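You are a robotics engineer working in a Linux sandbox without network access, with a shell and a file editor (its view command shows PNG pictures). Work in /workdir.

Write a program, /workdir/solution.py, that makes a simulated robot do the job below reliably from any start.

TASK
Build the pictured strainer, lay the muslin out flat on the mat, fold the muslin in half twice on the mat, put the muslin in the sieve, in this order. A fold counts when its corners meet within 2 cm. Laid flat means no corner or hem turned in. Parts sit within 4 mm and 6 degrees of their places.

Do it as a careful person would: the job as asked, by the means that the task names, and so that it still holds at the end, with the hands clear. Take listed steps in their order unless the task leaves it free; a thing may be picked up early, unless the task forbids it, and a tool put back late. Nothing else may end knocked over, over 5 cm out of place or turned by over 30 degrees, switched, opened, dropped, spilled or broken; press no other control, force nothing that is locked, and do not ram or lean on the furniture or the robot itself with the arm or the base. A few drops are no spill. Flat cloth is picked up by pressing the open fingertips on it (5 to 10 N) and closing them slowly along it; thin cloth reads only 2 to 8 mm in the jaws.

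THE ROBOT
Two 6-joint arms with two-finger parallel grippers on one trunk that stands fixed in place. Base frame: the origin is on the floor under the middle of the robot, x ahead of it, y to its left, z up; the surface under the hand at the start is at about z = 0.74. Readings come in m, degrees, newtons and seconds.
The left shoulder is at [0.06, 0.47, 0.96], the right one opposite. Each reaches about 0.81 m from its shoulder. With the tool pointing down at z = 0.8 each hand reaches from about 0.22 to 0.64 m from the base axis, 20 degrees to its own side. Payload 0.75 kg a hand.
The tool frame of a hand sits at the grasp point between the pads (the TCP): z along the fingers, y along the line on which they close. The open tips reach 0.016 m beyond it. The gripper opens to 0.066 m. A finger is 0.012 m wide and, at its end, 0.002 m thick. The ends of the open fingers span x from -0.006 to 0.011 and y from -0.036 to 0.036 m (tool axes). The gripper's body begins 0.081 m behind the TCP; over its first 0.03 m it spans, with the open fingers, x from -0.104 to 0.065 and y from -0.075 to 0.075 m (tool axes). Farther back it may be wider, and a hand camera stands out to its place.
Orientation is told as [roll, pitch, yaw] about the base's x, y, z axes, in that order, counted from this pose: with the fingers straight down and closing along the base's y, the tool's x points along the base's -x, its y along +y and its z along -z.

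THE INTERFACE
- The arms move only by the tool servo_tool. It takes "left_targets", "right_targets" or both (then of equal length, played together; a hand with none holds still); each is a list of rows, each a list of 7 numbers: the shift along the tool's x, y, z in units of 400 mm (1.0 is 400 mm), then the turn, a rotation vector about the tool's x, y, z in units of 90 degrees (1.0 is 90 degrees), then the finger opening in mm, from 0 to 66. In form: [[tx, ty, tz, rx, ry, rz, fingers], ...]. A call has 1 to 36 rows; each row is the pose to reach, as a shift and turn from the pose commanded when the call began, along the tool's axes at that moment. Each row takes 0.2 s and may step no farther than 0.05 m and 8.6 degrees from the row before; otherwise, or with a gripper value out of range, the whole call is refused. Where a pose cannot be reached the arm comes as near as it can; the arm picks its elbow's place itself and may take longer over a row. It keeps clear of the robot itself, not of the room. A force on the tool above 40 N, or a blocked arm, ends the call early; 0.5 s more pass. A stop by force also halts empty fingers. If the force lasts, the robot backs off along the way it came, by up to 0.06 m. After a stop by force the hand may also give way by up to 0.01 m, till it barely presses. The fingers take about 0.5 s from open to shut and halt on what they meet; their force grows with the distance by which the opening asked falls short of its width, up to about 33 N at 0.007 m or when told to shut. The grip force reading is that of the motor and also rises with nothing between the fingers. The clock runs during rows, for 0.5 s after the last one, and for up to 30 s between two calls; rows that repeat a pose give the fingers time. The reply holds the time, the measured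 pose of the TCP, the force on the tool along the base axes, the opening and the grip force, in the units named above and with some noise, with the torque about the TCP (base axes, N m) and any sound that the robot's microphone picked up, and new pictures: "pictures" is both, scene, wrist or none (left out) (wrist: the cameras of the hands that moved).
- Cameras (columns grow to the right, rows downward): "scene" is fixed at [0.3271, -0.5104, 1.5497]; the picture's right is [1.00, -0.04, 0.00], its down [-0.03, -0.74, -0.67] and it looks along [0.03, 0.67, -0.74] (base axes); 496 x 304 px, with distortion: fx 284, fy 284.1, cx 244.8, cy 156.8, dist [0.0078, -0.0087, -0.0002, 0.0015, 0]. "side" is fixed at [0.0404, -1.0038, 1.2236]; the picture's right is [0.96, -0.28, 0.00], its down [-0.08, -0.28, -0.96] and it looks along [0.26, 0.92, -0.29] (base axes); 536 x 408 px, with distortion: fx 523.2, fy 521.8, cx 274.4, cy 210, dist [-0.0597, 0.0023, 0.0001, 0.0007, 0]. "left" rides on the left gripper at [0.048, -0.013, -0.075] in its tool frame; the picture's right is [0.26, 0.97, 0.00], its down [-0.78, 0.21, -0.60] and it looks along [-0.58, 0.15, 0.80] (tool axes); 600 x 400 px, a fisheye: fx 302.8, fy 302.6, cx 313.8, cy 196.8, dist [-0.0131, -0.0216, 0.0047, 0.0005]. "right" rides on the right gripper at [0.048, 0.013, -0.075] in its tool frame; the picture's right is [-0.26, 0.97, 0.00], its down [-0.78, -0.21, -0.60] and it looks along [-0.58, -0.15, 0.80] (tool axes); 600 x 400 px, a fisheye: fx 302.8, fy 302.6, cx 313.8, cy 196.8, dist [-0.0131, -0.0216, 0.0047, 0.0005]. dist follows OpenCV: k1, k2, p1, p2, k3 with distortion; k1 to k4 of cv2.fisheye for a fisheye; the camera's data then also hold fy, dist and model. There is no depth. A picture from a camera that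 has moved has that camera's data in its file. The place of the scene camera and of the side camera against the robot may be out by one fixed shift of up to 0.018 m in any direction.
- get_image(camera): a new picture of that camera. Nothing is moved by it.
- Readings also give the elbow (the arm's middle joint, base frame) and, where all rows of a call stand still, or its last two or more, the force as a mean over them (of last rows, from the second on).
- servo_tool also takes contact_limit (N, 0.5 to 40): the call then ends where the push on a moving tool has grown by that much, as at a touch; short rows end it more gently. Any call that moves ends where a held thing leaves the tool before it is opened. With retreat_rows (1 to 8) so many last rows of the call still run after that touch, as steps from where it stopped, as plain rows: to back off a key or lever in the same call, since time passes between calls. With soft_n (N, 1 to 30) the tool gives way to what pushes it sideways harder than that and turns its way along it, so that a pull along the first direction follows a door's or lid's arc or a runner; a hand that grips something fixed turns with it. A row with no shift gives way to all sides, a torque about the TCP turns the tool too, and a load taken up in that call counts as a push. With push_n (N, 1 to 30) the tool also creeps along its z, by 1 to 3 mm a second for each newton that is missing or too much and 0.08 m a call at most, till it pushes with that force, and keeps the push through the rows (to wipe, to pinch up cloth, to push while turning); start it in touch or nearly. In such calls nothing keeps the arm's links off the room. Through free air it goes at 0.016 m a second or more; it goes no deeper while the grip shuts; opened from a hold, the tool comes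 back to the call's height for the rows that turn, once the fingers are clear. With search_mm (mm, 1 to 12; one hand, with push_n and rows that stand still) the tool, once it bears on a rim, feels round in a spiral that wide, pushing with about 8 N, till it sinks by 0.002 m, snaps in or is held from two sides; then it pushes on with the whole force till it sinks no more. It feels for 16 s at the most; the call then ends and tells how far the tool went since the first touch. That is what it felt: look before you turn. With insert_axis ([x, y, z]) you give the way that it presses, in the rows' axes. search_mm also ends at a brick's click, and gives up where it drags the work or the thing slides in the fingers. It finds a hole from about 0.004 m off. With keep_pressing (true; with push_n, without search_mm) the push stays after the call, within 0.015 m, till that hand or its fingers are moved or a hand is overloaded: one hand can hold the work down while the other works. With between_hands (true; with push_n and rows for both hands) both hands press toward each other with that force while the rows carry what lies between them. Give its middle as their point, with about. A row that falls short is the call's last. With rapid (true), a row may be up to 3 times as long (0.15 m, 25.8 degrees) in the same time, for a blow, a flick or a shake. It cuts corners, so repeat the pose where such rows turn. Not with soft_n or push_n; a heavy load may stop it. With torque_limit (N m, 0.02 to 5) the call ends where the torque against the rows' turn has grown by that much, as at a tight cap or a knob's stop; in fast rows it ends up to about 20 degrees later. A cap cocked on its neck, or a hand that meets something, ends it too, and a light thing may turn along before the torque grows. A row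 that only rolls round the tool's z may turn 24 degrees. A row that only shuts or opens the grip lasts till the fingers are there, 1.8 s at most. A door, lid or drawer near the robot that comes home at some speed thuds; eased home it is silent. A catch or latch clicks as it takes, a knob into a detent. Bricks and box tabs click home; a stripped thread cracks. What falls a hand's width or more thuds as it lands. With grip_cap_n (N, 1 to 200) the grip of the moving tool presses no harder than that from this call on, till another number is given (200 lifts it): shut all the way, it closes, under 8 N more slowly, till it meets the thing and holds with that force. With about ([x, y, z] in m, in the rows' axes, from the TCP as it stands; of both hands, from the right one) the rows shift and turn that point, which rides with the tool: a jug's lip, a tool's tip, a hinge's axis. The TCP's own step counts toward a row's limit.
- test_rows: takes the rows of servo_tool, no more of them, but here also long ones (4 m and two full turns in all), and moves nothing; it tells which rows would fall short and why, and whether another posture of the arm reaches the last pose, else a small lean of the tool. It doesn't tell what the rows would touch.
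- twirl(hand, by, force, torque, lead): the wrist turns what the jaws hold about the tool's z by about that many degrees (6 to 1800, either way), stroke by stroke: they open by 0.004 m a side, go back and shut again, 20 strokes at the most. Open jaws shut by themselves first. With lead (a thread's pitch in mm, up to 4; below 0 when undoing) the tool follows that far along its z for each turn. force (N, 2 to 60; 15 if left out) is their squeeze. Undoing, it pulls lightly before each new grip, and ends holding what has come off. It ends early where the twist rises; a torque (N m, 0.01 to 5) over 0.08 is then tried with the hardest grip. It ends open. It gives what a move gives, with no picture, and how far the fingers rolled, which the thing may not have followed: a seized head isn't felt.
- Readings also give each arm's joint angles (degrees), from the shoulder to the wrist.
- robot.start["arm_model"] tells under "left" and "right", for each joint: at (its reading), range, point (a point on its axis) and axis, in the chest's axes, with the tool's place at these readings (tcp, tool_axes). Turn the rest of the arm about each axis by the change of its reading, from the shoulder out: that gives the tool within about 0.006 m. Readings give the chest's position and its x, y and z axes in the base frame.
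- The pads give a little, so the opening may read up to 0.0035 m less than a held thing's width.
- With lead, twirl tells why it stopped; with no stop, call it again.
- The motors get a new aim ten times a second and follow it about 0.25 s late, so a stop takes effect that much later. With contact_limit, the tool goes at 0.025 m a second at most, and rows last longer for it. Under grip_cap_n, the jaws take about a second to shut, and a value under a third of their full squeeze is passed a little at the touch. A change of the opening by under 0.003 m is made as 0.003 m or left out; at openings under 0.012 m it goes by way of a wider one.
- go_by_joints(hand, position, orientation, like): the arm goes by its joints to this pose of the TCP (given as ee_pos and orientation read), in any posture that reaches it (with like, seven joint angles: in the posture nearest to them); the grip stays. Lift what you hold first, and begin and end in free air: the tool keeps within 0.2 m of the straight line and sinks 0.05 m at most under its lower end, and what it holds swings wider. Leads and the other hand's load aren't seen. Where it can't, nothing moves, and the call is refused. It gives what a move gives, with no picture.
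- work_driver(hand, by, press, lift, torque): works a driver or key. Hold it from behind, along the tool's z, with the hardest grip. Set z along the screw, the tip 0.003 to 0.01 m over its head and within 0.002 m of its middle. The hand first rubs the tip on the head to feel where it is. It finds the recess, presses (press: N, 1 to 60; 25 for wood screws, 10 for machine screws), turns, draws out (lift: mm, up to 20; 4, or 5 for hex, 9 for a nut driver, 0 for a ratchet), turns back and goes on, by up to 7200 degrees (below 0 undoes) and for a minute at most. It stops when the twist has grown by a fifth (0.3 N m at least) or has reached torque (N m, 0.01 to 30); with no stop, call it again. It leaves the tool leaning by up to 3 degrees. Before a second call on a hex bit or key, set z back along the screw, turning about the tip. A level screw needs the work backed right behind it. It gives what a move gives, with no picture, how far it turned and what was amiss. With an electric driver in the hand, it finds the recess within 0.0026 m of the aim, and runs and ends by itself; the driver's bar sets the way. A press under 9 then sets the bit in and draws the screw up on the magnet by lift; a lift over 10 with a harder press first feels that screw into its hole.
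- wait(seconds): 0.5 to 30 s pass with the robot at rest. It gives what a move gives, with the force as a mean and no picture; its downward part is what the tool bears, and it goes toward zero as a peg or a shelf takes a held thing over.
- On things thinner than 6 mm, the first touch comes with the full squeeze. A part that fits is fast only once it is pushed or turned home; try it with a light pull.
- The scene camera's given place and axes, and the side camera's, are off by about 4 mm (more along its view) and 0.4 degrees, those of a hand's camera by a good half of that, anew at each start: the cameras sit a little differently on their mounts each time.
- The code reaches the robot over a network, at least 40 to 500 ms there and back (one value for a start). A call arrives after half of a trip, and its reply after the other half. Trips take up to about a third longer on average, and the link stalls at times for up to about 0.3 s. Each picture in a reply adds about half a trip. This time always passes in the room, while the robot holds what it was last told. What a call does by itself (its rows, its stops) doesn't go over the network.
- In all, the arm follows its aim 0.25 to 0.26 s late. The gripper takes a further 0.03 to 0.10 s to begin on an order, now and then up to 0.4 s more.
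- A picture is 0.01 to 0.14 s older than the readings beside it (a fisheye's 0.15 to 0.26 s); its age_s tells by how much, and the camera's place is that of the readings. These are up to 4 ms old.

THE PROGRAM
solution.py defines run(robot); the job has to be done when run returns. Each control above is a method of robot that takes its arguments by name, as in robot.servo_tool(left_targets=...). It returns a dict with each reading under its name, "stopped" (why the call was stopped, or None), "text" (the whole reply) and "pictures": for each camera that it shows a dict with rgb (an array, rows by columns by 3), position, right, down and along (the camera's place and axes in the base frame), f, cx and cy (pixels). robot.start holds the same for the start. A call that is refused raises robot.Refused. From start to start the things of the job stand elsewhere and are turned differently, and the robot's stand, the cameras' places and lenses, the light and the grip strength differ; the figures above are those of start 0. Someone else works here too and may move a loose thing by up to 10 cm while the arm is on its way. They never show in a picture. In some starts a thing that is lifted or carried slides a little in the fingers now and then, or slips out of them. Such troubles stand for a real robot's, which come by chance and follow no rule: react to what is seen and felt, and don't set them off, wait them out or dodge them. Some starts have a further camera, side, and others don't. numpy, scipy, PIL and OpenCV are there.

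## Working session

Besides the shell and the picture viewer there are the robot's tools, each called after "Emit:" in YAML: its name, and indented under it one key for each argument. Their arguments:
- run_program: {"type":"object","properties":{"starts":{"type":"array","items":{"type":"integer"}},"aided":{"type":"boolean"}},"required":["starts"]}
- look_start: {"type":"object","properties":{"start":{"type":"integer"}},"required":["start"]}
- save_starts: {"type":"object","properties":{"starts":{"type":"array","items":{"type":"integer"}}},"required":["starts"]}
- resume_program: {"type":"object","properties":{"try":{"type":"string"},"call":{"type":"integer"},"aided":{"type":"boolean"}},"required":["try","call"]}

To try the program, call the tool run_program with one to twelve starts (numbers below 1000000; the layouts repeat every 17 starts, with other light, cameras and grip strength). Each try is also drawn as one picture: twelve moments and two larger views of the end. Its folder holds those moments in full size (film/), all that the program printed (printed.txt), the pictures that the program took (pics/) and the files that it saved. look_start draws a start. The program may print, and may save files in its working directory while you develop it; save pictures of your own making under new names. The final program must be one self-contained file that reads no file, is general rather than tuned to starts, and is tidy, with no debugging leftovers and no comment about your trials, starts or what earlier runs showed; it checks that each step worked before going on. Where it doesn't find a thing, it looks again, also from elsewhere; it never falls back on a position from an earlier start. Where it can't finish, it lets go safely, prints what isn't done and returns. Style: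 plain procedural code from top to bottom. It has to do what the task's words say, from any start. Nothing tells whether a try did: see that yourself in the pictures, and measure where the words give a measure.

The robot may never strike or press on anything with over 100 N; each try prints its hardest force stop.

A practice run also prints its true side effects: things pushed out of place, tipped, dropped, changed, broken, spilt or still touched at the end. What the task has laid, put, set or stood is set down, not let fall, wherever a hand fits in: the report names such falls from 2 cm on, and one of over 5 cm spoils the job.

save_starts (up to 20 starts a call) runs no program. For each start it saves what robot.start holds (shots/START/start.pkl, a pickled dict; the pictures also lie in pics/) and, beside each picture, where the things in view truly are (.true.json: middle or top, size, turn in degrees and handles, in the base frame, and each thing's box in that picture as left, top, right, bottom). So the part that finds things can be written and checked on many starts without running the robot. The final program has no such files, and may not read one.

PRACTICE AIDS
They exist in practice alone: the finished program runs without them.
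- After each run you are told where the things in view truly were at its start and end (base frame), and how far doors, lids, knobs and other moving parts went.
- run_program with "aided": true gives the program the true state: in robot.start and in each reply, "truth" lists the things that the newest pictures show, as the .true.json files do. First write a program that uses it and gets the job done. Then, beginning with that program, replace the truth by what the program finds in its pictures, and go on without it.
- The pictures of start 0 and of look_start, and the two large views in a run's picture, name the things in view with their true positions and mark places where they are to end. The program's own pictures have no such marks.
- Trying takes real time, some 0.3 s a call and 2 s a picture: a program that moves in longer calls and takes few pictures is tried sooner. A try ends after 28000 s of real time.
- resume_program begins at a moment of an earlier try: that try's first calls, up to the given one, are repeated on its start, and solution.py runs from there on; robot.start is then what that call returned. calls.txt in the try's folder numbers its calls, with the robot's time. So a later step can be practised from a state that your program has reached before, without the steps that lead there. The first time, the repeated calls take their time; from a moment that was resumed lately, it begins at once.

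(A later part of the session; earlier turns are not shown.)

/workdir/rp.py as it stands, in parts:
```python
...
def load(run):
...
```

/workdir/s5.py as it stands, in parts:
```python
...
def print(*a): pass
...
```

```bash
cd /workdir && for k in 87 88 89 90 91 92 93 94 95 96 97 98; do echo "== $k $(grep -E 'FLAT|FOLDED|AGAIN|GIVEUP' runs/044_start$k/log.txt | sed -e 's/^\[ *[0-9]* *\([0-9]*\)\.[0-9]\]/\1/' | tr '\n' ' ')"; sed '/FOLDED/q' runs/044_start$k/log.txt | grep -E "F2 (trued|dragged|before)" | awk '/before/{b=$0} /trued/{t=$0} {l=$0} END{print b; print t; print l}' | sed -e 's/^\[ *[0-9]* *\([0-9]*\)\.[0-9]\]//' -e 's/  */ /g' | cut -c1-100; done
```

```text
== 87 175 FLAT 373 FOLDED 
 F2 before L2 -3 -3 1 | U2 1 -10 1 | U1-231 7 5 | L1-244 0 10 | spread 245 planar 245
 F2 trued L2 -0 -4 1 | U2 3 -10 0 | U1 3 7 5 | L1 4 5 8 | spread 18 planar 17
 F2 dragged L2 -0 -4 1 | U2 7 -8 1 | U1 4 8 1 | L1 4 6 2 | spread 17 planar 17
== 88 395 FLAT 591 FOLDED 
 F2 before L2 -6 -9 13 | U2 -1 1 13 | U1-238 5 11 | L1-241 4 5 | spread 241 planar 241
 F2 trued L2 -0 -7 3 | U2 4 -3 3 | U1 3 10 1 | L1 0 6 8 | spread 14 planar 14
 F2 dragged L2 -0 -7 2 | U2 4 -3 2 | U1 3 10 1 | L1 -0 6 5 | spread 14 planar 14
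== 89 384 FLAT 589 FOLDED 
 F2 before L2 -4 -2 5 | U2 5 -1 6 | U1-230 -5 14 | L1-240 -6 6 | spread 245 planar 245
 F2 trued L2 -3 -1 3 | U2 6 -1 3 | U1 9 0 3 | L1 6 -1 12 | spread 11 planar 9
 F2 dragged L2 -3 -1 3 | U2 6 -0 2 | U1 9 -2 3 | L1 7 -3 11 | spread 11 planar 9
== 90 218 FLAT 379 FOLDED 
 F2 before L2 -5 -4 3 | U2 2 4 13 | U1-228 3 8 | L1-240 -5 2 | spread 242 planar 242
 F2 trued L2 -3 -5 1 | U2 6 5 10 | U1 -5 9 4 | L1 -10 3 9 | spread 17 planar 17
 F2 dragged L2 -3 -5 1 | U2 6 5 9 | U1 -5 10 3 | L1 -10 3 8 | spread 17 planar 17
== 91 159 FLAT 373 FOLDED 
 F2 before L2 -5 5 5 | U2 1 -1 10 | U1-237 -12 2 | L1-242 -9 1 | spread 242 planar 242
 F2 trued L2 -3 6 3 | U2 11 -1 6 | U1 8 -7 10 | L1 3 -4 9 | spread 12 planar 11
 F2 dragged L2 -3 6 3 | U2 11 -1 6 | U1 8 -7 9 | L1 3 -4 8 | spread 12 planar 11
== 92 644 GIVEUP LATE 



== 93 301 FLAT 482 FOLDED 
 F2 before L2 -1 -5 1 | U2 1 -3 2 | U1-234 5 12 | L1-242 0 1 | spread 243 planar 243
 F2 trued L2 0 -5 1 | U2 6 0 2 | U1 -5 11 1 | L1 -6 5 10 | spread 16 planar 16
 F2 dragged L2 0 -5 1 | U2 7 1 2 | U1 -5 11 1 | L1 -6 5 9 | spread 16 planar 16
== 94 323 FLAT 582 FOLDED 
 F2 before L2 -3 -0 1 | U2 -10 -3 2 | U1-238 -1 8 | L1-236 -3 1 | spread 238 planar 238
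 F2 trued L2 -2 1 1 | U2 5 -2 1 | U1 7 9 9 | L1 1 8 12 | spread 16 planar 12
 F2 dragged L2 -2 1 1 | U2 6 -3 1 | U1 6 9 4 | L1 -1 9 6 | spread 14 planar 13
== 95 157 FLAT 346 FOLDED 
 F2 before L2 -2 -10 1 | U2 -1 5 1 | U1-228 5 1 | L1-243 4 1 | spread 243 planar 243
 F2 trued L2 -1 -9 0 | U2 2 6 1 | U1 -6 7 8 | L1 8 6 5 | spread 14 planar 14
 F2 dragged L2 -1 -9 0 | U2 2 6 1 | U1 -6 4 6 | L1 8 8 6 | spread 15 planar 15
== 96 200 FLAT 373 FOLDED 
 F2 before L2 -9 6 1 | U2 9 -4 6 | U1-230 -12 10 | L1-240 -13 1 | spread 249 planar 249
 F2 trued L2 -6 5 1 | U2 13 0 2 | U1 10 -2 3 | L1 7 2 6 | spread 13 planar 13
 F2 dragged L2 -6 5 1 | U2 13 0 2 | U1 10 -2 3 | L1 8 -0 6 | spread 13 planar 13
== 97 253 FLAT 449 FOLDED 
 F2 before L2 -1 3 1 | U2 -4 -7 3 | U1-238 -3 9 | L1-241 -4 11 | spread 241 planar 241
 F2 trued L2 0 3 1 | U2 4 -4 1 | U1 7 -6 3 | L1 -1 4 1 | spread 12 planar 12
 F2 dragged L2 0 3 1 | U2 5 -5 1 | U1 7 -6 3 | L1 -1 2 1 | spread 11 planar 11
== 98 115 FLAT 313 FOLDED 
 F2 before L2 -1 -2 1 | U2 -1 0 1 | U1-241 -2 2 | L1-246 -7 1 | spread 246 planar 246
 F2 trued L2 -1 -2 1 | U2 -1 1 1 | U1 6 2 2 | L1 8 -1 6 | spread 10 planar 9
 F2 dragged L2 -1 -2 1 | U2 -1 1 1 | U1 6 2 2 | L1 8 -1 6 | spread 10 planar 9
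```

```bash
cd /workdir && grep -E "\] seen|\] plan|mend|  cloth seen|\] drag |\] lifted" runs/044_start92/log.txt | sed -e 's/^\[ *[0-9]* *\([0-9]*\)\.[0-9]\]/\1/' -e 's/cloth seen \[\[.*\]\] /open /' -e 's/  */ /g' | cut -c1-150 | grep -v "^[0-9]* lifted" | awk '/open/{printf " | %s\n",$3; next} /seen/{printf "%s",$0; next} {print "    "$0}' | cut -c1-140; ls runs/044_start92 | head -30; python3 k1.py turn | grep ^044
```

```text
32 seen 0.207 0.013 [0.1315 0.0926 0.1178 0.1062] gaps [102. 94. 108. 100.] [11. 4. 8. 17.] 0 | 0.22
65 seen 0.334 0.027 [0.2324 0.1461 0.1404 0.1335] gaps [ 87. 65. 101. 50.] [ 3. 39. 0. 9.] 0 | 0.34
    65 plan 1.9 False -1.0 0.4
    95 drag 0.07
114 seen 0.542 0.0144 [0.13 0.1676 0.19 0.236 ] gaps [61. 60. 52. 27.] [7. 0. 2. 5.] 0 | 0.53
    114 plan 3.2 False 1.0 -0.2
    139 drag 0.0
156 seen 0.439 0.0525 [0.2392 0.1507 0.1682 0.2309] gaps [ 53. 54. 137. 36.] [ 9. 33. 1. 3.] 0 | 0.42
    156 plan 5.3 True -1.0 0.8
    181 drag 0.07
199 seen 0.934 0.0148 [0.2189 0.2456 0.2467 0.2227] gaps [12. 24. 3. 20.] [ 4. 11. 10. 8.] 0 | 0.88
    199 plan 8.3 True 1.0 -0.1
    225 drag 0.05
243 seen 0.978 0.0105 [0.2342 0.2439 0.241 0.23 ] gaps [18. 0. 1. 5.] [7. 0. 0. 5.] 0 | 0.92
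    243 plan 8.6 True -1.0 1.6
    270 drag 0.07
289 seen 0.974 0.0103 [0.2187 0.2411 0.2412 0.2456] gaps [ 9. 10. 4. 0.] [3. 3. 0. 0.] 0 | 0.92
    289 plan 9.1 True 1.0 0.1
    315 drag 0.05
337 seen 1.05 0.0095 [0.249 0.2458 0.245 0.2442] gaps [ 2. 10. 0. 1.] [ 6. 14. 0. 3.] 0 | 0.99
    337 mend [(array([ 0.516, -0.043]), array([ 12., -11.]))]
366 seen 1.046 0.0117 [0.2422 0.2495 0.2472 0.245 ] gaps [ 1. 2. 12. 0.] [ 3. 5. 17. 0.] 0 | 0.98
    366 plan 8.6 True -1.0 0.0
    394 drag 0.07
414 seen 1.051 0.0102 [0.2459 0.2494 0.2465 0.2435] gaps [0. 2. 7. 0.] [ 5. 2. 15. 0.] 0 | 0.99
    414 mend [(array([ 0.539, -0.032]), array([ 8., -10.]))]
443 seen 1.046 0.0122 [0.2435 0.2484 0.2463 0.2453] gaps [ 0. 2. 13. 0.] [ 2. 3. 17. 0.] 0 | 0.99
    443 plan 8.3 True -1.0 1.5
    470 drag 0.07
488 seen 1.055 0.0103 [0.2452 0.2481 0.248 0.2459] gaps [ 0. 0. 0. 11.] [ 2. 3. 0. 15.] 0 | 0.98
    488 mend [(array([0.526, 0.175]), array([14., 10.]))]
514 seen 1.043 0.011 [0.247 0.2487 0.2434 0.2428] gaps [ 3. 0. 10. 2.] [ 8. 0. 16. 0.] 0 | 0.98
    514 plan 8.6 True -1.0 0.0
    543 drag 0.07
563 seen 1.048 0.0098 [0.242 0.2473 0.2482 0.2458] gaps [ 1. 1. 0. 10.] [ 2. 2. 0. 14.] 0 | 0.99
    563 mend [(array([0.523, 0.174]), array([13., 10.]))]
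589 seen 1.044 0.0127 [0.2465 0.2504 0.2452 0.2404] gaps [ 2. 0. 13. 2.] [ 4. 0. 18. 2.] 0 | 0.98
    589 plan 8.4 True -1.0 -1.5
    625 drag 0.07
644 seen 1.051 0.0083 [0.2466 0.2487 0.2444 0.2453] gaps [0. 3. 7. 0.] [ 3. 5. 12. 0.] 0 | 0.99
calls.txt
ck_010.pkl
ck_021.pkl
ck_037.pkl
ck_051.pkl
ck_065.pkl
ck_080.pkl
ck_095.pkl
ck_110.pkl
ck_118.pkl
ck_133.pkl
ck_141.pkl
ck_156.pkl
ck_162.pkl
ck_178.pkl
ck_184.pkl
ck_204.pkl
film
film.png
log.pkl
log.txt
map_010.png
map_021.png
map_037.png
map_051.png
map_065.png
map_080.png
map_095.png
map_118.png
map_141.png
044 87 ..## tab 27 low 2.7 tilt   4 pitch  -0 yaw  -40 pz -0.1 sz -0.2 op 6.3 L2z  1 ( 13   7  5) (  0   0 10) lifted d ( -1   7)
044 88 ..## tab 27 low 2.7 tilt   4 pitch  -0 yaw  -42 pz -1.3 sz  1.3 op 6.0 L2z 13 (  3   1 11) (  0   0  5) lifted d ( 15   6)
044 89 ..## tab 27 low 2.7 tilt   4 pitch  -6 yaw  -38 pz  0.5 sz  0.3 op 2.0 L2z  5 ( 10   1 14) (  0   0  6) lifted d ( 14  -3)
044 90 ..## tab 27 low 2.7 tilt   4 pitch  -5 yaw  -40 pz -0.1 sz  2.8 op 4.5 L2z  3 ( 12   8  8) (  0   0  2) lifted d ( 12   5)
044 91 ..## tab 27 low 2.7 tilt   4 pitch  -6 yaw  -38 pz  1.0 sz  4.0 op 2.2 L2z  5 (  5  -3  2) (  0   0  1) lifted d (  4  -4)
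044 93 ..## tab 27 low 2.7 tilt   4 pitch  -0 yaw  -40 pz  1.4 sz  6.9 op 1.9 L2z  1 (  8   5 12) (  0   0  1) lifted d ( 17   5)
044 94 ..## tab 33 low 2.7 tilt   4 pitch   0 yaw  -41 pz  0.2 sz  4.6 op 2.2 L2z  1 ( -2   2  8) (  0   0  1) lifted d (  5   3)
044 95 ..## tab 27 low 2.7 tilt   5 pitch  -5 yaw  -43 pz  1.1 sz  7.1 op 1.9 L2z  1 ( 15   1  1) (  0   0  1) lifted d (  6  -1)
044 96 ..## tab 27 low 2.7 tilt   4 pitch  -5 yaw  -40 pz  0.4 sz  2.3 op 4.4 L2z  1 ( 10   1 10) (  0   0  1) lifted d (  8   8)
044 97 ..## tab 27 low 2.7 tilt   4 pitch  -0 yaw  -43 pz -1.1 sz -0.5 op 1.9 L2z  1 (  3   1  9) (  0   0 11) lifted d (  3   1)
044 98 ..## tab 27 low 2.7 tilt   4 pitch  -6 yaw  -38 pz  0.8 sz  1.8 op 1.8 L2z  1 (  5   5  2) (  0   0  1) lifted d (  5   7)
```

```bash
cd /workdir && grep -E "  cloth seen" runs/044_start92/log.txt | tail -9 | sed -e 's/^\[ *\([0-9]*\) *\([0-9]*\)\.[0-9]\]/\1 \2/' -e 's/  */ /g' | cut -c1-170; ls runs/044_start92/map_* runs/044_start92/pics | tail -22 | tr '\n' ' '; python3 - <<'E'
import cv2,glob,numpy as np
fs=sorted(glob.glob('/workdir/runs/044_start92/map_*.png'))[-4:]
ims=[cv2.imread(f) for f in fs];print(fs,[i.shape for i in ims])
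cv2.imwrite('/workdir/v.png',np.hstack(ims))
E
```

```text
110 337 cloth seen [[0.536, 0.187, 0.747], [0.291, 0.184, 0.755], [0.289, -0.058, 0.751], [0.521, -0.052, 0.745]] 0.99 0.755 [0.245 0.242 0.232 0.239]
118 366 cloth seen [[0.542, 0.181, 0.747], [0.297, 0.177, 0.755], [0.3, -0.064, 0.751], [0.528, -0.053, 0.745]] 0.98 0.755 [0.245 0.241 0.228 0.234]
133 414 cloth seen [[0.545, 0.196, 0.749], [0.3, 0.187, 0.754], [0.306, -0.055, 0.753], [0.541, -0.042, 0.745]] 0.99 0.754 [0.245 0.242 0.235 0.238]
141 443 cloth seen [[0.55, 0.193, 0.748], [0.304, 0.18, 0.755], [0.314, -0.06, 0.752], [0.545, -0.04, 0.745]] 0.99 0.755 [0.246 0.24 0.232 0.233]
156 488 cloth seen [[0.3, 0.183, 0.746], [0.307, -0.059, 0.756], [0.547, -0.057, 0.753], [0.537, 0.177, 0.746]] 0.98 0.756 [0.242 0.24 0.234 0.237]
162 514 cloth seen [[0.308, 0.189, 0.746], [0.311, -0.052, 0.756], [0.552, -0.052, 0.753], [0.538, 0.179, 0.744]] 0.98 0.756 [0.241 0.241 0.232 0.23 ]
178 563 cloth seen [[0.296, 0.185, 0.748], [0.3, -0.058, 0.757], [0.539, -0.058, 0.753], [0.533, 0.175, 0.746]] 0.99 0.757 [0.243 0.239 0.233 0.237]
184 589 cloth seen [[0.305, 0.191, 0.749], [0.305, -0.05, 0.758], [0.545, -0.053, 0.753], [0.533, 0.177, 0.745]] 0.98 0.758 [0.241 0.24 0.23 0.228]
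204 644 cloth seen [[0.539, 0.193, 0.749], [0.296, 0.186, 0.753], [0.306, -0.054, 0.754], [0.541, -0.039, 0.752]] 0.99 0.755 [0.243 0.24 0.235 0.232]
180_right.json 180_right.png 197_left.json 197_left.png 197_right.json 197_right.png 204_left.json 204_left.png 204_right.json 204_right.png 222_left.json 222_left.png 222_right.json 222_right.png 229_left.json 229_left.png 229_right.json 229_right.png 250_left.json 250_left.png 250_right.json 250_right.png ['/workdir/runs/044_start92/map_118.png', '/workdir/runs/044_start92/map_141.png', '/workdir/runs/044_start92/map_162.png', '/workdir/runs/044_start92/map_184.png'] [(347, 413, 3), (347, 413, 3), (347, 413, 3), (347, 413, 3)]
```

View /workdir/v.png

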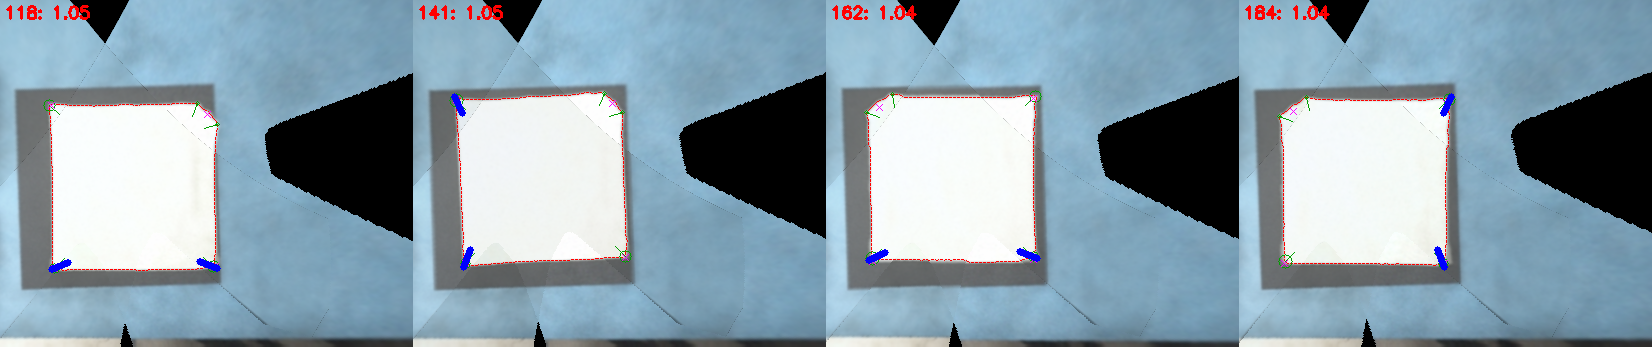

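```bash
cd /workdir && cat > k14.py <<'E'
import pickle,glob,numpy as np,re
for d in sorted(glob.glob('runs/043*')):
    L=open(d+'/log.txt').read().split('\n')
    idx=[(int(l[1:4]),l) for l in L if re.search(r'  cloth (hanging|down|laid|end)',l)]
    if not any('cloth end' in l for _,l in idx): continue
    st,log=pickle.load(open(d+'/log.pkl','rb'))
    k=max(i for i,(_,l) in enumerate(idx) if 'cloth end' in l)
    rows=[log[n-1][2] for n,_ in idx[k-3:k+1]]
    sv=[t for r in log for t in r[2].get('truth',[]) if t['name']=='sieve' and 'centre' in t and t['centre'][2]>.86][-1]
    c=np.array(sv['centre']);a=np.radians(sv['yaw']);ax=[np.array([np.cos(a+i*np.pi/2),np.sin(a+i*np.pi/2),0]) for i in range(4)]
    tip=[np.array(r['left_ee_pos']) for r in rows]
    inward=max(ax,key=lambda v:v@(tip[0]-tip[1]));side=np.cross([0,0,1],inward)
    out=[]
    for r,tag in zip(rows,('hang','down','laid','end')):
        m=[t for t in r.get('truth',[]) if t['name']=='muslin']
        if m: m=m[0];out.append('%s mid %s cor %s'%(tag,((np.array(m['centre'])-c)@np.c_[inward,side]*1e3).round().astype(int),((np.mean(m['own_corners'],0)-c)@np.c_[inward,side]*1e3).round().astype(int)))
    print(d[-2:],' | '.join(out[:1]+out[-1:]),'size',np.round(m['size'],3) if 'size' in m else '',[l.split('] ')[1] for l in L if 'in sieve' in l][-1][:22])
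E
python3 k14.py; cat src/52_find.py | grep -n "def new_world" -A22; grep -n "def new_world" -A24 src/*.py | cut -d- -f3- | head -30
```

```text
76 hang mid [ 52 -13] cor [ 43 -46] | end mid [  8 -11] cor [-52 -57] size  in sieve 0.56 0.0 209.
77 hang mid [41 -7] cor [ 40 -49] | end mid [ 8 -8] cor [-39 -48] size  in sieve 0.57 0.0 193.
78 hang mid [ 78 -10] cor [ 85 -63] | end mid [61 -9] cor [ 46 -65] size  in sieve 0.57 0.053 18
79 hang mid [ 46 -11] cor [ 24 -41] | end mid [ 11 -10] cor [-52 -52] size  in sieve 0.6 0.0 192.9
80 hang mid [50 -5] cor [ 49 -51] | end mid [ 5 -2] cor [-52 -53] size  in sieve 0.59 0.0 185.
81 hang mid [54 -5] cor [ 37 -56] | end mid [ 9 -6] cor [-43 -62] size  in sieve 0.57 0.0 162.
82 hang mid [ 41 -13] cor [ 39 -51] | end mid [  2 -14] cor [-54 -59] size  in sieve 0.6 0.0 171.9
85 hang mid [ 53 -11] cor [ 33 -55] | end mid [ 10 -10] cor [-44 -61] size  in sieve 0.61 0.0 203.
86 hang mid [ 46 -14] cor [ 38 -45] | end mid [ 10 -10] cor [-46 -57] size  in sieve 0.61 0.0 202.
src/35_filter.py:10:def new_world(robot):
    start = robot.start
    w = {"robot": robot, "state": np.zeros(26), "doubt": spread(ARM_DOUBT, ARM_DOUBT), "slots": {}, "blocks": {},
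         "found": set(), "chance": np.random.default_rng(0), "held_at": [], "missed_at": [], "let_go_at": np.zeros(3),
         "on_mat": False, "same_hem": False, "folded_twice": False}
    for hand in HANDS:
        w[hand] = new_arm(start, hand)
    take_readings(w, start)
    for hand in HANDS:
        picture = start["pictures"][hand]
        left, _, right = np.linalg.svd(np.c_[picture["right"], picture["down"], picture["along"]])
        w[hand]["mount"] = inv(w[hand]["read"]) @ pose(left @ right, picture["position"])
        w[hand]["aim"] = w[hand]["read"]
    return w


def slot_of(w, name):
    return slice(w["slots"][name], w["slots"][name] + 6)


def place_of(w, name, state=None):
    x, y, z, yaw, *lean = (w["state"] if state is None else state)[slot_of(w, name)]
    return pose(rot([*lean, 0.0]) @ rot(UP * yaw), (x, y, z))
```

```bash
cd /workdir && ls && wc -l src/*.py && cat src/70_fold.py
```

```text
a1.py
an.py
b1.py
c1.py
c10.py
c2.py
c9.py
cal1.py
cal2.py
col.py
dev.py
devc.py
e1.py
e2.py
e3.py
e5.py
ed.py
ed1.py
f1.py
f2.py
f3.py
f4.py
f5.py
fake.py
fake2.py
fake3.py
fake4.py
fake5.py
fake6.py
fr.py
g1.py
g2.py
g3.py
g4.py
h1.py
h2.py
h3.py
h4.py
h5.py
h6.py
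hooks.py
k1.py
k10.py
k11.py
k12.py
k13.py
k14.py
k2.py
k3.py
k4.py
k5.py
k6.py
k7.py
k8.py
k9.py
lint.py
lock
m1.pkl
m1.py
m2.py
m3.py
mk
mm.py
mm2.py
mont.py
pics
q1.py
q2.py
q3.py
q4.py
q5.py
q6.py
rp.py
runs
s1.py
s10.py
s11.py
s2.py
s3.py
s4.py
s5.py
s6.py
s7.py
s8.py
s9.py
sh.sh
shots
show.sh
solution.py
src
src_015
src_023
src_026
src_028
src_028b
src_030
src_038
src_039
src_040
src_041
src_042
src_043
src_044
start0
t1.py
t10.py
t11.py
t12.py
t13.py
t14.py
t15.py
t16.py
t17.py
t18.py
t19.py
t2.py
t20.py
t21.py
t22.py
t23.py
t24.py
t25.py
t3.py
t4.py
t5.py
t6.py
t7.py
t8.py
t9.py
t9lib.py
v
v.png
v1.py
z1.py
z2.py
z3.py
   101 src/10_geom.py
   262 src/20_arm.py
   175 src/30_vision.py
   105 src/35_filter.py
   161 src/40_space.py
    51 src/45_map.py
   130 src/50_things.py
   145 src/52_find.py
   279 src/55_build.py
   188 src/60_cloth.py
   193 src/63_pinch.py
   210 src/65_handle.py
   385 src/70_fold.py
    88 src/80_main.py
  2473 total


# ---------------------------------------------------------------- folding
# Layers cannot be told apart in a picture, so a corner is only seen while it juts out from the others.
# A fold's end is told by its lowest corner, the way in which the top layer was laid, and the way out to its side.

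MIDDLE_RIDGE = (0.001, 0.057, 0.029, 0.0)
END_SCOOPS = [(-0.008, tab, tab, 0.0027) for tab in (0.027, 0.033, 0.036)]
STAGGER, OVERLAP, END_INSET = 0.04, 0.011, 0.045
# Where the top layer is to end (ahead, aside), how far off it may be, and how far inside its corner it is drawn back.
FIRST_FOLD = {"left": ((0.002, 0.001), (0.004, 0.007), (0.04, 0.027)),
              "right": ((-0.001, -0.005), (0.006, 0.007), (0.04, 0.027))}
SECOND_FOLD = ((0.003, -0.001), (0.005, 0.008), (0.007, 0.014))


def fold_ends(cloth, toward):
    """The two corners that lie behind and the two that lie ahead in this direction, in matching order."""
    turned = (np.roll(corners_of(cloth), -k, 0) for k in range(4))
    a, b, c, d = max(turned, key=lambda own: unit(own[2] - own[1] + own[3] - own[0]) @ toward)
    return np.array([a, b]), np.array([d, c])


def look_at_ends(w, ends):
    """Look straight down on these ends, and note the muslin's points at each: ahead of its corner, and out to its side."""
    options = [{hand: watch_pose(w, hand, end["corner"], SIDES[hand] * turn, 0.24) for hand, end in ends.items()}
               for turn in (0.0, -0.5, 0.5, -1.0)]
    options = [poses for poses in options if all(T is not None for T in poses.values())]
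    if not options:
        raise GiveUp("cannot look at the fold")
    poses = max(options, key=lambda poses: min(clearance(w, poses), 0.02))
    for tasks in in_turns(w, [{"hand": hand, "pose": T} for hand, T in poses.items()]):
        park_others(w, tasks)
        for view in watch(w, {hand: poses[hand] for hand in tasks}):
            end = ends[view["hand"]]
            local = (MAP_XY - end["corner"][:2]) @ np.c_[end["way"], end["aside"]][:2]
            cells = tidy(np.all(cloth_cells(w, view), 0), 1, 1) & np.all((local > -0.045) & (local < 0.05), 2)
            pieces = cv2.connectedComponents(cells)[1]
            inner = pieces[(cells > 0) & np.all(local < 0, 2)]
            end["points"] = local[pieces == np.bincount(inner).argmax()] if len(inner) > 20 else np.full((1, 2), -0.045)
            corner_map(w, view, end)  # DEV


def foremost_corner(end):
    """Where the foremost layer's corner lies: how far ahead of the end's corner, and out to its side."""
    ahead, aside = end["points"].T
    front = np.percentile(ahead[aside > aside.max() - 0.035], 99.5)
    return front, np.percentile(aside[ahead > front - np.clip(front - 0.003, 0.006, 0.016)], 99)


def beyond(end, ahead, aside):
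    return end["corner"] + ahead * end["way"] + aside * end["aside"]


def true_up(w, ends):
    """Draw the top layer out until it shows at these ends, and then to its place; tell whether it lies there."""
    corrections = {}
    for turn in range(8):
        look_at_ends(w, ends)
        drags = []
        for hand, end in ends.items():
            corner, (place, leeway, inset) = np.array(foremost_corner(end)), end["wanted"]
            print("overhang", hand, (corner * 1e3).round(1))  # DEV
            if np.any(corner < (-0.035, -0.021)):
                return False
            if corner[0] < 0.0055 and hand not in corrections:
                behind = max(0.043 - 0.007 * turn, 0.02)
                drags.append((beyond(end, *corner - (behind, 0.027)), 0.015 * end["way"] + 0.002 * end["aside"], end["way"]))
                continue
            back, out = max(corner[0] - place[0], 0.0), corner[1] - place[1]
            extra = 0.002 * min(corrections.setdefault(hand, 0), 2)
            if back > leeway[0] + extra or abs(out) > leeway[1] + extra:
                corrections[hand] += 1
                shift = -back * end["way"] - (out + 6 * inset[0] * back) * end["aside"]
                drags.append((beyond(end, *corner - inset), shift, end["way"]))
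        if not drags or max(corrections.values(), default=0) > 3:
            return not drags
        drag(w, drags)
    return False


def press_ends(w, ends):
    """Press the corners down at these ends of a fold."""
    cloth_state(w, "trued")  # DEV
    drag(w, [(beyond(end, -0.011, -0.013), np.zeros(3), end["way"]) for end in ends], 5.0)


def strip_places(w, trail):
    """Places for the middle of the doubled muslin; the best leave the left hand upright and on the mat for what follows."""
    along, costs = np.cross(UP, trail), []
    for ahead, aside in itertools.product(np.arange(-0.01, 0.035, 0.01), np.arange(-0.04, 0.005, 0.01)):
        middle = place_of(w, "mat")[:3, 3] + ahead * trail + aside * along
        loose, moved = middle - 0.06 * trail + 0.13 * along, middle - 0.06 * trail - 0.12 * along
        scoop = at_tip(tool_axes(bearing(along - trail) - np.pi / 2, 0.0, -0.1), loose + 0.01 * (trail - along))
        shortfalls = (0.026 - on_mat_by(w, loose), 0.01 - on_mat_by(w, moved), -0.01 - on_mat_by(w, moved + 0.12 * trail),
                      0.016 - room_left(arm_balls(w, "left", scoop)[3:], w["blocks"].values()),
                      np.linalg.norm((moved + END_INSET * trail - w["left"]["points"][1])[:2]) - 0.585)
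        costs.append((np.sum(np.maximum(shortfalls, 0) ** 2) + 0.02 * (ahead ** 2 + aside ** 2), middle))
    return [middle for _, middle in sorted(costs, key=lambda option: option[0])]


def middle_routes(w, hand, middle, spoke, way, trail, end):
    """Ways for a hand to lift a point of the fold line, swing round and trail both halves down: (grasp, poses)."""
    swing = wrap(bearing(trail) - bearing(way))
    stages = [(middle + (end - 0.18 * trail - middle) * share + 0.145 * UP, share) for share in np.linspace(0, 1, 4)]
    stages += [(end - behind * trail + height * UP, 1.0) for behind, height in ((0.135, 0.1), (0.045, 0.04), (0.0, 0.008))]
    found = []
    for grasp in grasps_at(w, hand, middle + spoke - MIDDLE_RIDGE[2] * way, way, MIDDLE_RIDGE):
        yaw, route = split_turn(w[hand], grasp["pose"])[2], []
        for point, share in stages:
            T = hold_pose(w, hand, point + rot(UP * swing * share) @ (spoke + 0.0015 * unit(spoke)), yaw + swing * share)
            if T is None or abs(split_turn(w[hand], T)[2] - yaw - swing * share) > 1:
                break
            route.append(T)
        else:
            found.append((grasp, route))
    return found


def plan_first_fold(w, cloth):
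    """Both hands' grasps and routes, and the way they trail the muslin; or None."""
    behind, ahead = fold_ends(cloth, heading(yaw_of(lay_frame(w))))
    way = unit((ahead - behind).sum(0))
    right, left = sorted((behind + ahead) / 2 - STAGGER / 2 * way, key=lambda point: point[1])
    for turn, choice in ((-0.7, 0), (-0.55, 0), (-0.7, 4), (-0.4, 0), (-0.55, 10)):
        trail = heading(turn)
        end = strip_places(w, trail)[choice] + 0.058 * trail
        for reach in ((0.36, -0.36), (0.4, -0.4), (0.39, -0.43), (0.36, -0.45), (0.3, -0.3)):
            options = [middle_routes(w, hand, (left + right) / 2, own * (left - right), way, trail, end)
                       for hand, own in zip(HANDS, reach)]
            for both in sorted(itertools.product(*options), key=lambda both: both[0][0]["cost"] + both[1][0]["cost"]):
                grasps, routes = (dict(zip(HANDS, own)) for own in zip(*both))
                if tightest(w, {hand: grasps[hand]["pose"] for hand in HANDS}, routes) > 0.004:
                    print("fold plan", turn, choice, reach, ((end - 0.058 * trail - place_of(w, "mat")[:3, 3]) @ np.c_[trail, np.cross(UP, trail)] * 1e3).round(), [np.degrees(split_turn(w[h], T)).round() for h in HANDS for T in (grasps[h]["pose"], routes[h][3], routes[h][-1])])  # DEV
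                    return grasps, routes, trail
    return None


def find_lower_corners(w, ends):
    """Move the ends' corners to those of the lower layer, which juts out; tell whether they are a hem's length apart."""
    look_at_ends(w, ends)
    choices = []
    for end in ends.values():
        ahead, aside = foremost_corner(end)
        widest = end["points"][end["points"][:, 0] > ahead - 0.022, 1].max()
        choices.append([(0.0, beyond(end, ahead, aside)), (0.004, beyond(end, ahead, widest))])
    miss, first, second = min(((abs(np.linalg.norm(a - b) - SIDE) + doubt_a + doubt_b, a, b)
                               for (doubt_a, a), (doubt_b, b) in itertools.product(*choices)), key=lambda option: option[0])
    for end, corner in zip(ends.values(), (first, second)):
        end["corner"] = corner
    return miss < 0.02


def fold_first(w, cloth):
    """Lift the flat muslin along its middle line, trail it down and true it up. Give the fold's ends if its corners meet."""
    plan = plan_first_fold(w, cloth)
    if plan is None:
        lay_anew(w, cloth, True)
        return None
    grasps, routes, way = plan
    begin_fold(w, 1, -grasps["left"]["way"], 1); w["_way"] = w["open_side"] = -way  # DEV
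    if not pinch(w, grasps):
        return None
    carry(w, {hand: routes[hand][:4] for hand in HANDS}, 0.025)
    held = carry(w, {hand: routes[hand][4:] for hand in HANDS}, 0.018)
    w["held_at"] = [tip_of(tool(w, hand)) for hand in HANDS]
    let_go(w, dict.fromkeys(HANDS, way), 0.024)
    cloth = search_cloth(w)
    closed, hem = fold_ends(cloth, -way)
    lengths, corners = (closed - hem) @ way, corners_of(cloth)
    print("lengths", lengths)  # DEV
    if not held or np.abs(lengths - 0.135).max() > 0.03:
        return None
    draw_corners_out(w, cloth, corners, (bluntness(cloth) > 0.013) & ((corners - cloth["middle"]) @ way < 0))
    ends = {hand: {"corner": hem[k], "way": -way, "aside": unit(hem[k] - hem[1 - k]), "wanted": FIRST_FOLD[hand],
                   "short": 0.031 + np.clip(0.6 * (lengths[k] - 0.135), -0.01, 0.012)}
            for hand, k in zip(HANDS, np.argsort(-hem[:, 1]))}
    if not find_lower_corners(w, ends):
        return None
    print("lower", np.linalg.norm(ends["left"]["corner"] - ends["right"]["corner"]), [(h, e["corner"].round(4), round(e["short"] * 1e3)) for h, e in ends.items()]); ends_state(w, ends)  # DEV
    drag(w, [(beyond(end, -0.035 - end["short"], -0.028), (end["short"] + 0.012) * (0.06 * end["aside"] - way), way)
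             for end in ends.values()])
    if not true_up(w, ends):
        return None
    press_ends(w, ends.values())
    return ends


def scoops_at(w, cloth, point, way, style):
    """The left hand's ways to scoop up all layers near a point."""
    return [grasp for grasp in edge_grasps(w, "left", cloth, point, way, style) if grasp["style"] == style]


def turning_route(w, grasp, start, goal):
    """How far back the fingers can point, and the poses that turn the muslin's point `start` over onto `goal`; or None."""
    way, first = unit(goal - start), tip_of(grasp["held"])
    span = goal - start + (OVERLAP - 2 * (first - start) @ way) * way
    twist = 2 * wrap(bearing(way) - bearing(grasp["way"]))
    hinge = np.cross(UP, rot(UP * twist) @ grasp["way"])
    for back in np.arange(0.6, -0.65, -0.1):
        route = [at_tip(rot(hinge * back * share) @ rot(UP * twist * share) @ grasp["held"][:3, :3],
                        first + span * (1 - np.cos(np.pi * share)) / 2
                        + UP * (0.008 * share + 0.38 * (span @ way) * np.sin(np.pi * share)))
                 for share in np.linspace(0.1, 1.0, 10)]
        if all(fits(w, "left", T, 0.003) for T in [shifted(route[-1], 0.03 * way)] + route[::-1]):
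            return back, route
    return None


def layer_left(w, grasp):
    """Whether the left hand's camera still sees muslin lying where this scoop has lifted it from."""
    cloth, seen = cloth_cells(w, look(w, "left"))
    middle = tip_of(grasp["held"]) - (0.25 * grasp["style"][2] + 0.005) * grasp["way"]
    zone = seen & covered(upright(*middle, bearing(grasp["way"])), 0.009, 0.02)
    print("zone", zone.sum(), (cloth & zone).sum())  # DEV
    return (cloth & zone).sum() > 0.22 * zone.sum()


def lift_all_layers(w, grasp, route):
    """Scoop up the muslin's edge and lift it along the route; put it back if it slips or a layer stays behind."""
    if not pinch(w, {"left": grasp}, again=False):
        return False
    held = carry(w, {"left": route}, 0.014)
    cloth_state(w, "lifted")  # DEV
    if held and not layer_left(w, grasp):
        return True
    carry(w, {"left": route[-2::-1] + [raised(grasp["held"], 0.005)]}, 0.014)
    let_go(w, {"left": -grasp["way"]}, grasp["style"][2])
    return False


def plan_second_fold(w, cloth, ends, style):
    """The best way for the left hand to scoop up one end of the doubled muslin and turn it over, or None."""
    corners = {hand: beyond(end, *np.percentile(end["points"], 99.7, axis=0)) for hand, end in ends.items()}
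    plans = []
    for cost, (moved, resting) in enumerate((HANDS[::-1], HANDS)):
        start, goal = corners[moved], corners[resting]
        way = unit(goal - start)
        across = np.cross(way, np.cross(way, ends[moved]["way"]))
        for skew in (0.0, 0.25, 0.5):
            for grasp in scoops_at(w, cloth, start + END_INSET * across, np.cos(skew) * way + np.sin(skew) * across, style):
                if found := turning_route(w, grasp, start, goal - 0.005 * across):
                    plans.append({"cost": cost + grasp["cost"] + 4 * skew ** 2 - 1.5 * found[0], "grasp": grasp,
                                  "back": found[0], "route": found[1],
                                  "end": {"corner": goal, "way": way, "aside": -across, "wanted": SECOND_FOLD}})
    return min(plans, key=lambda plan: plan["cost"], default=None)


def fold_second(w, ends):
    """Turn one end of the doubled muslin over onto the other; tell whether the corners were seen to meet."""
    for style in END_SCOOPS:
        look_at_ends(w, ends)
        cloth = search_cloth(w)
        plan = plan_second_fold(w, cloth, ends, style) if has_folds(cloth, 1) else None
        if plan is None:
            return False
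        route, end = plan["route"], plan["end"]
        print("turn", plan["grasp"]["style"], round(plan["back"], 2), round(plan["cost"], 2), end["way"].round(1)); begin_fold(w, 2, end["way"], end["corner"])  # DEV
        if lift_all_layers(w, plan["grasp"], route[:3]):
            break
    else:
        return False
    held = carry(w, {"left": route[3:]}, 0.014)
    settle(w, "left", route[-1], 0.003, TIP, 1)
    print("turned", miss_of(w, "left", route[-1], TIP) * 1e3, w["left"]["opening"]); cloth_state(w, "down")  # DEV
    level = at_tip(rot(np.cross(end["way"], UP) * max(plan["back"], 0)) @ route[-1][:3, :3], tip_of(route[-1]) - 0.002 * UP)
    let_go(w, {"left": end["way"]}, style[2] + 0.006, poses={"left": level}, opening=20.0)
    cloth_state(w, "released")  # DEV
    w.update(held_at=[end["corner"]], let_go_at=end["corner"], folded_twice=held)
    if not (held and true_up(w, {hand_at(w, end["corner"]): end})):
        return False
    press_ends(w, [end])
    return True


# ---------------------------------------------------------------- into the sieve

SIEVE_DEPTH, SIEVE_INSIDE = 0.028, 0.079
PACKET_SCOOPS = [(-0.008, tab, tab, 0.0042) for tab in (0.04, 0.048, 0.034)]
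PACKET_INSET = 0.045


def sieve_route(w, grasp, middle):
    """The left hand's poses that take the hanging muslin over the sieve and trail it in, and how far they swing it; or None."""
    sieve, first, routes = place_of(w, "sieve"), tip_of(grasp["held"]), []
    floor, first_yaw = sieve[:3, 3] - UP * SIEVE_DEPTH, split_turn(w["left"], grasp["held"])[2]
    for inward in (heading(yaw_of(sieve) + k * np.pi / 2) for k in range(4)):
        swing = wrap(bearing(inward) - bearing(grasp["way"]))
        end = floor + rot(UP * swing) @ (first - middle) * [1, 1, 0] - 0.003 * inward
        points = [end + behind * inward + height * UP for behind, height in
                  ((0.062, 0.16), (0.066, 0.1), (0.078, 0.085), (0.042, 0.055), (0.012, 0.026), (0.0, 0.009))]
        route = [hold_pose(w, "left", np.r_[(first + 0.1 * grasp["way"])[:2], points[0][2]], first_yaw)]
        route += [hold_pose(w, "left", point, first_yaw + swing, margin=-1.0) for point in points]
        if all(T is not None for T in route) and all(abs(split_turn(w["left"], T)[2] - first_yaw - swing) < 1 for T in route[1:]):
            routes.append((abs(swing) + 4 * tilt_of(route[-1] @ pose(DOWN)), route, swing))
    return min(routes, key=lambda option: option[0])[1:] if routes else None


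def plan_carry(w, cloth, style):
    """How the left hand scoops up the folded muslin by a loose edge and takes it to the sieve; or None."""
    corners = corners_of(cloth)
    loose, *neighbours, _ = sorted(corners, key=lambda corner: np.linalg.norm(corner - w["held_at"][0]))
    grasps = [grasp for along, inward in itertools.permutations(unit(neighbours - loose))
              for grasp in scoops_at(w, cloth, loose + PACKET_INSET * along, inward, style)]
    for grasp in sorted(grasps, key=lambda grasp: grasp["cost"]):
        found, yaw = sieve_route(w, grasp, corners.mean(0)), split_turn(w["left"], grasp["held"])[2]
        lift = [hold_pose(w, "left", tip_of(grasp["held"]) + ahead * grasp["way"] + height * UP, yaw)
                for ahead, height in ((0.008, 0.03), (0.04, 0.065))]
        if found is not None and all(T is not None for T in lift):
            print("carry", grasp["style"], grasp["way"].round(1), round(grasp["cost"], 2), np.degrees(split_turn(w["left"], grasp["pose"])).round(), np.degrees(split_turn(w["left"], found[0][-1])).round())  # DEV
            turn = rot(UP * found[1])
            return {"grasp": grasp, "lift": lift, "route": found[0], "way": -turn @ grasp["way"],
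                    "loose": turn @ (loose - corners.mean(0))}
    return None


def press_corners(w, plan):
    """Stroke down the loose corners of the muslin that this plan has laid in the sieve."""
    floor, way = place_of(w, "sieve")[:3, 3] - UP * SIEVE_DEPTH, plan["way"]
    T = at_tip(plan["route"][-1][:3, :3], floor + 0.64 * plan["loose"] + 0.009 * UP)
    move(w, "left", shifted(T, 0.05 * UP - 0.03 * way), grip=0.0)
    move(w, "left", shifted(T, 0.015 * UP - 0.022 * way), shifted(T, 0.006 * UP - 0.002 * way), step=0.01)
    touch_down(w, {"left": T})
    rise(w, ["left"], 0.07)


def look_into_sieve(w):
    """The points of the sieve's floor that muslin covers, their share of it, and the share of its rim under muslin."""
    sieve = place_of(w, "sieve")
    view = without_surroundings(w, view_of(w, sieve[:3, 3], 0.5, 0.3), sieve[2, 3] + 0.01)
    colour, seen = overhead(view, sieve[2, 3] - SIEVE_DEPTH + 0.008)
    floor = seen & covered(sieve, SIEVE_INSIDE, SIEVE_INSIDE)
    mesh, white = np.percentile(colour[floor, 0], [12, 97])
    least = max(0.4 * mesh + 0.6 * white, 1.2 * mesh)
    cloth = (tidy(colour[..., 0] > least, 4, 0) > 0) & floor
    colour, seen = overhead(view, sieve[2, 3])
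    rim = seen & covered(sieve, 0.0855, 0.0855) & ~covered(sieve, 0.0815, 0.0815)
    on_rim = (colour[..., 0] > least) & (colour[..., 0] > 0.88 * colour[..., 1]) & rim
    print("in sieve", round(cloth.sum() / floor.sum(), 2), round(on_rim.sum() / max(rim.sum(), 1), 3), mesh, white, floor.sum())  # DEV
    return MAP_XY[cloth], cloth.sum() / floor.sum(), on_rim.sum() / max(rim.sum(), 1)


def fetch_from_sieve(w, points):
    """Take the muslin, which covers these points, out of the sieve and back to the mat."""
    sieve = place_of(w, "sieve")
    inner = points[np.linalg.norm(points - sieve[:2, 3], axis=1) < 0.035]
    spot = np.r_[inner.mean(0) if len(inner) else sieve[:2, 3], sieve[2, 3] - SIEVE_DEPTH + 0.008]
    T = hold_pose(w, "left", spot, outward(w, "left", spot), margin=-1.0)
    route = None if T is None else trail_route(w, "left", T)
    if route is None:
        raise GiveUp("the muslin lies badly in the sieve")
    trail_out(w, {"hand": "left", "way": unit(T[:3, 1] * [1, 1, 0]), "style": RIDGE, "pose": T, "held": T}, route)


def put_in_sieve(w):
    """Scoop up the folded muslin by a loose edge and lay it in the sieve; tell whether it is seen to lie there."""
    recheck(w, "sieve")
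    for style in PACKET_SCOOPS:
        cloth = search_cloth(w)
        plan = plan_carry(w, cloth, style) if has_folds(cloth, 2) else None
        if plan is None:
            return False
        if lift_all_layers(w, plan["grasp"], plan["lift"]):
            break
    else:
        return False
    route = plan["route"]
    held = carry(w, {"left": route[:1]}, 0.025) and carry(w, {"left": route[1:2]}, 0.025)
    cloth_state(w, "hanging")  # DEV
    if held:
        carry(w, {"left": route[2:]}, 0.012)
    cloth_state(w, "down")  # DEV
    regain_aims(w, ["left"])
    set_grips(w, ["left"], 20.0)
    ahead = shifted(tool(w, "left"), 0.026 * plan["way"])
    move(w, "left", ahead, raised(ahead, 0.055), grip=24.0, step=0.012)
    cloth_state(w, "laid")  # DEV
    if held:
        press_corners(w, plan)
    points, on_floor, on_rim = look_into_sieve(w)
    cloth_state(w, "end")  # DEV
    if 0.45 < on_floor < 0.8 and on_rim < 0.015:
        return True
    if on_floor > 0.15:
        fetch_from_sieve(w, points)
    return False
```

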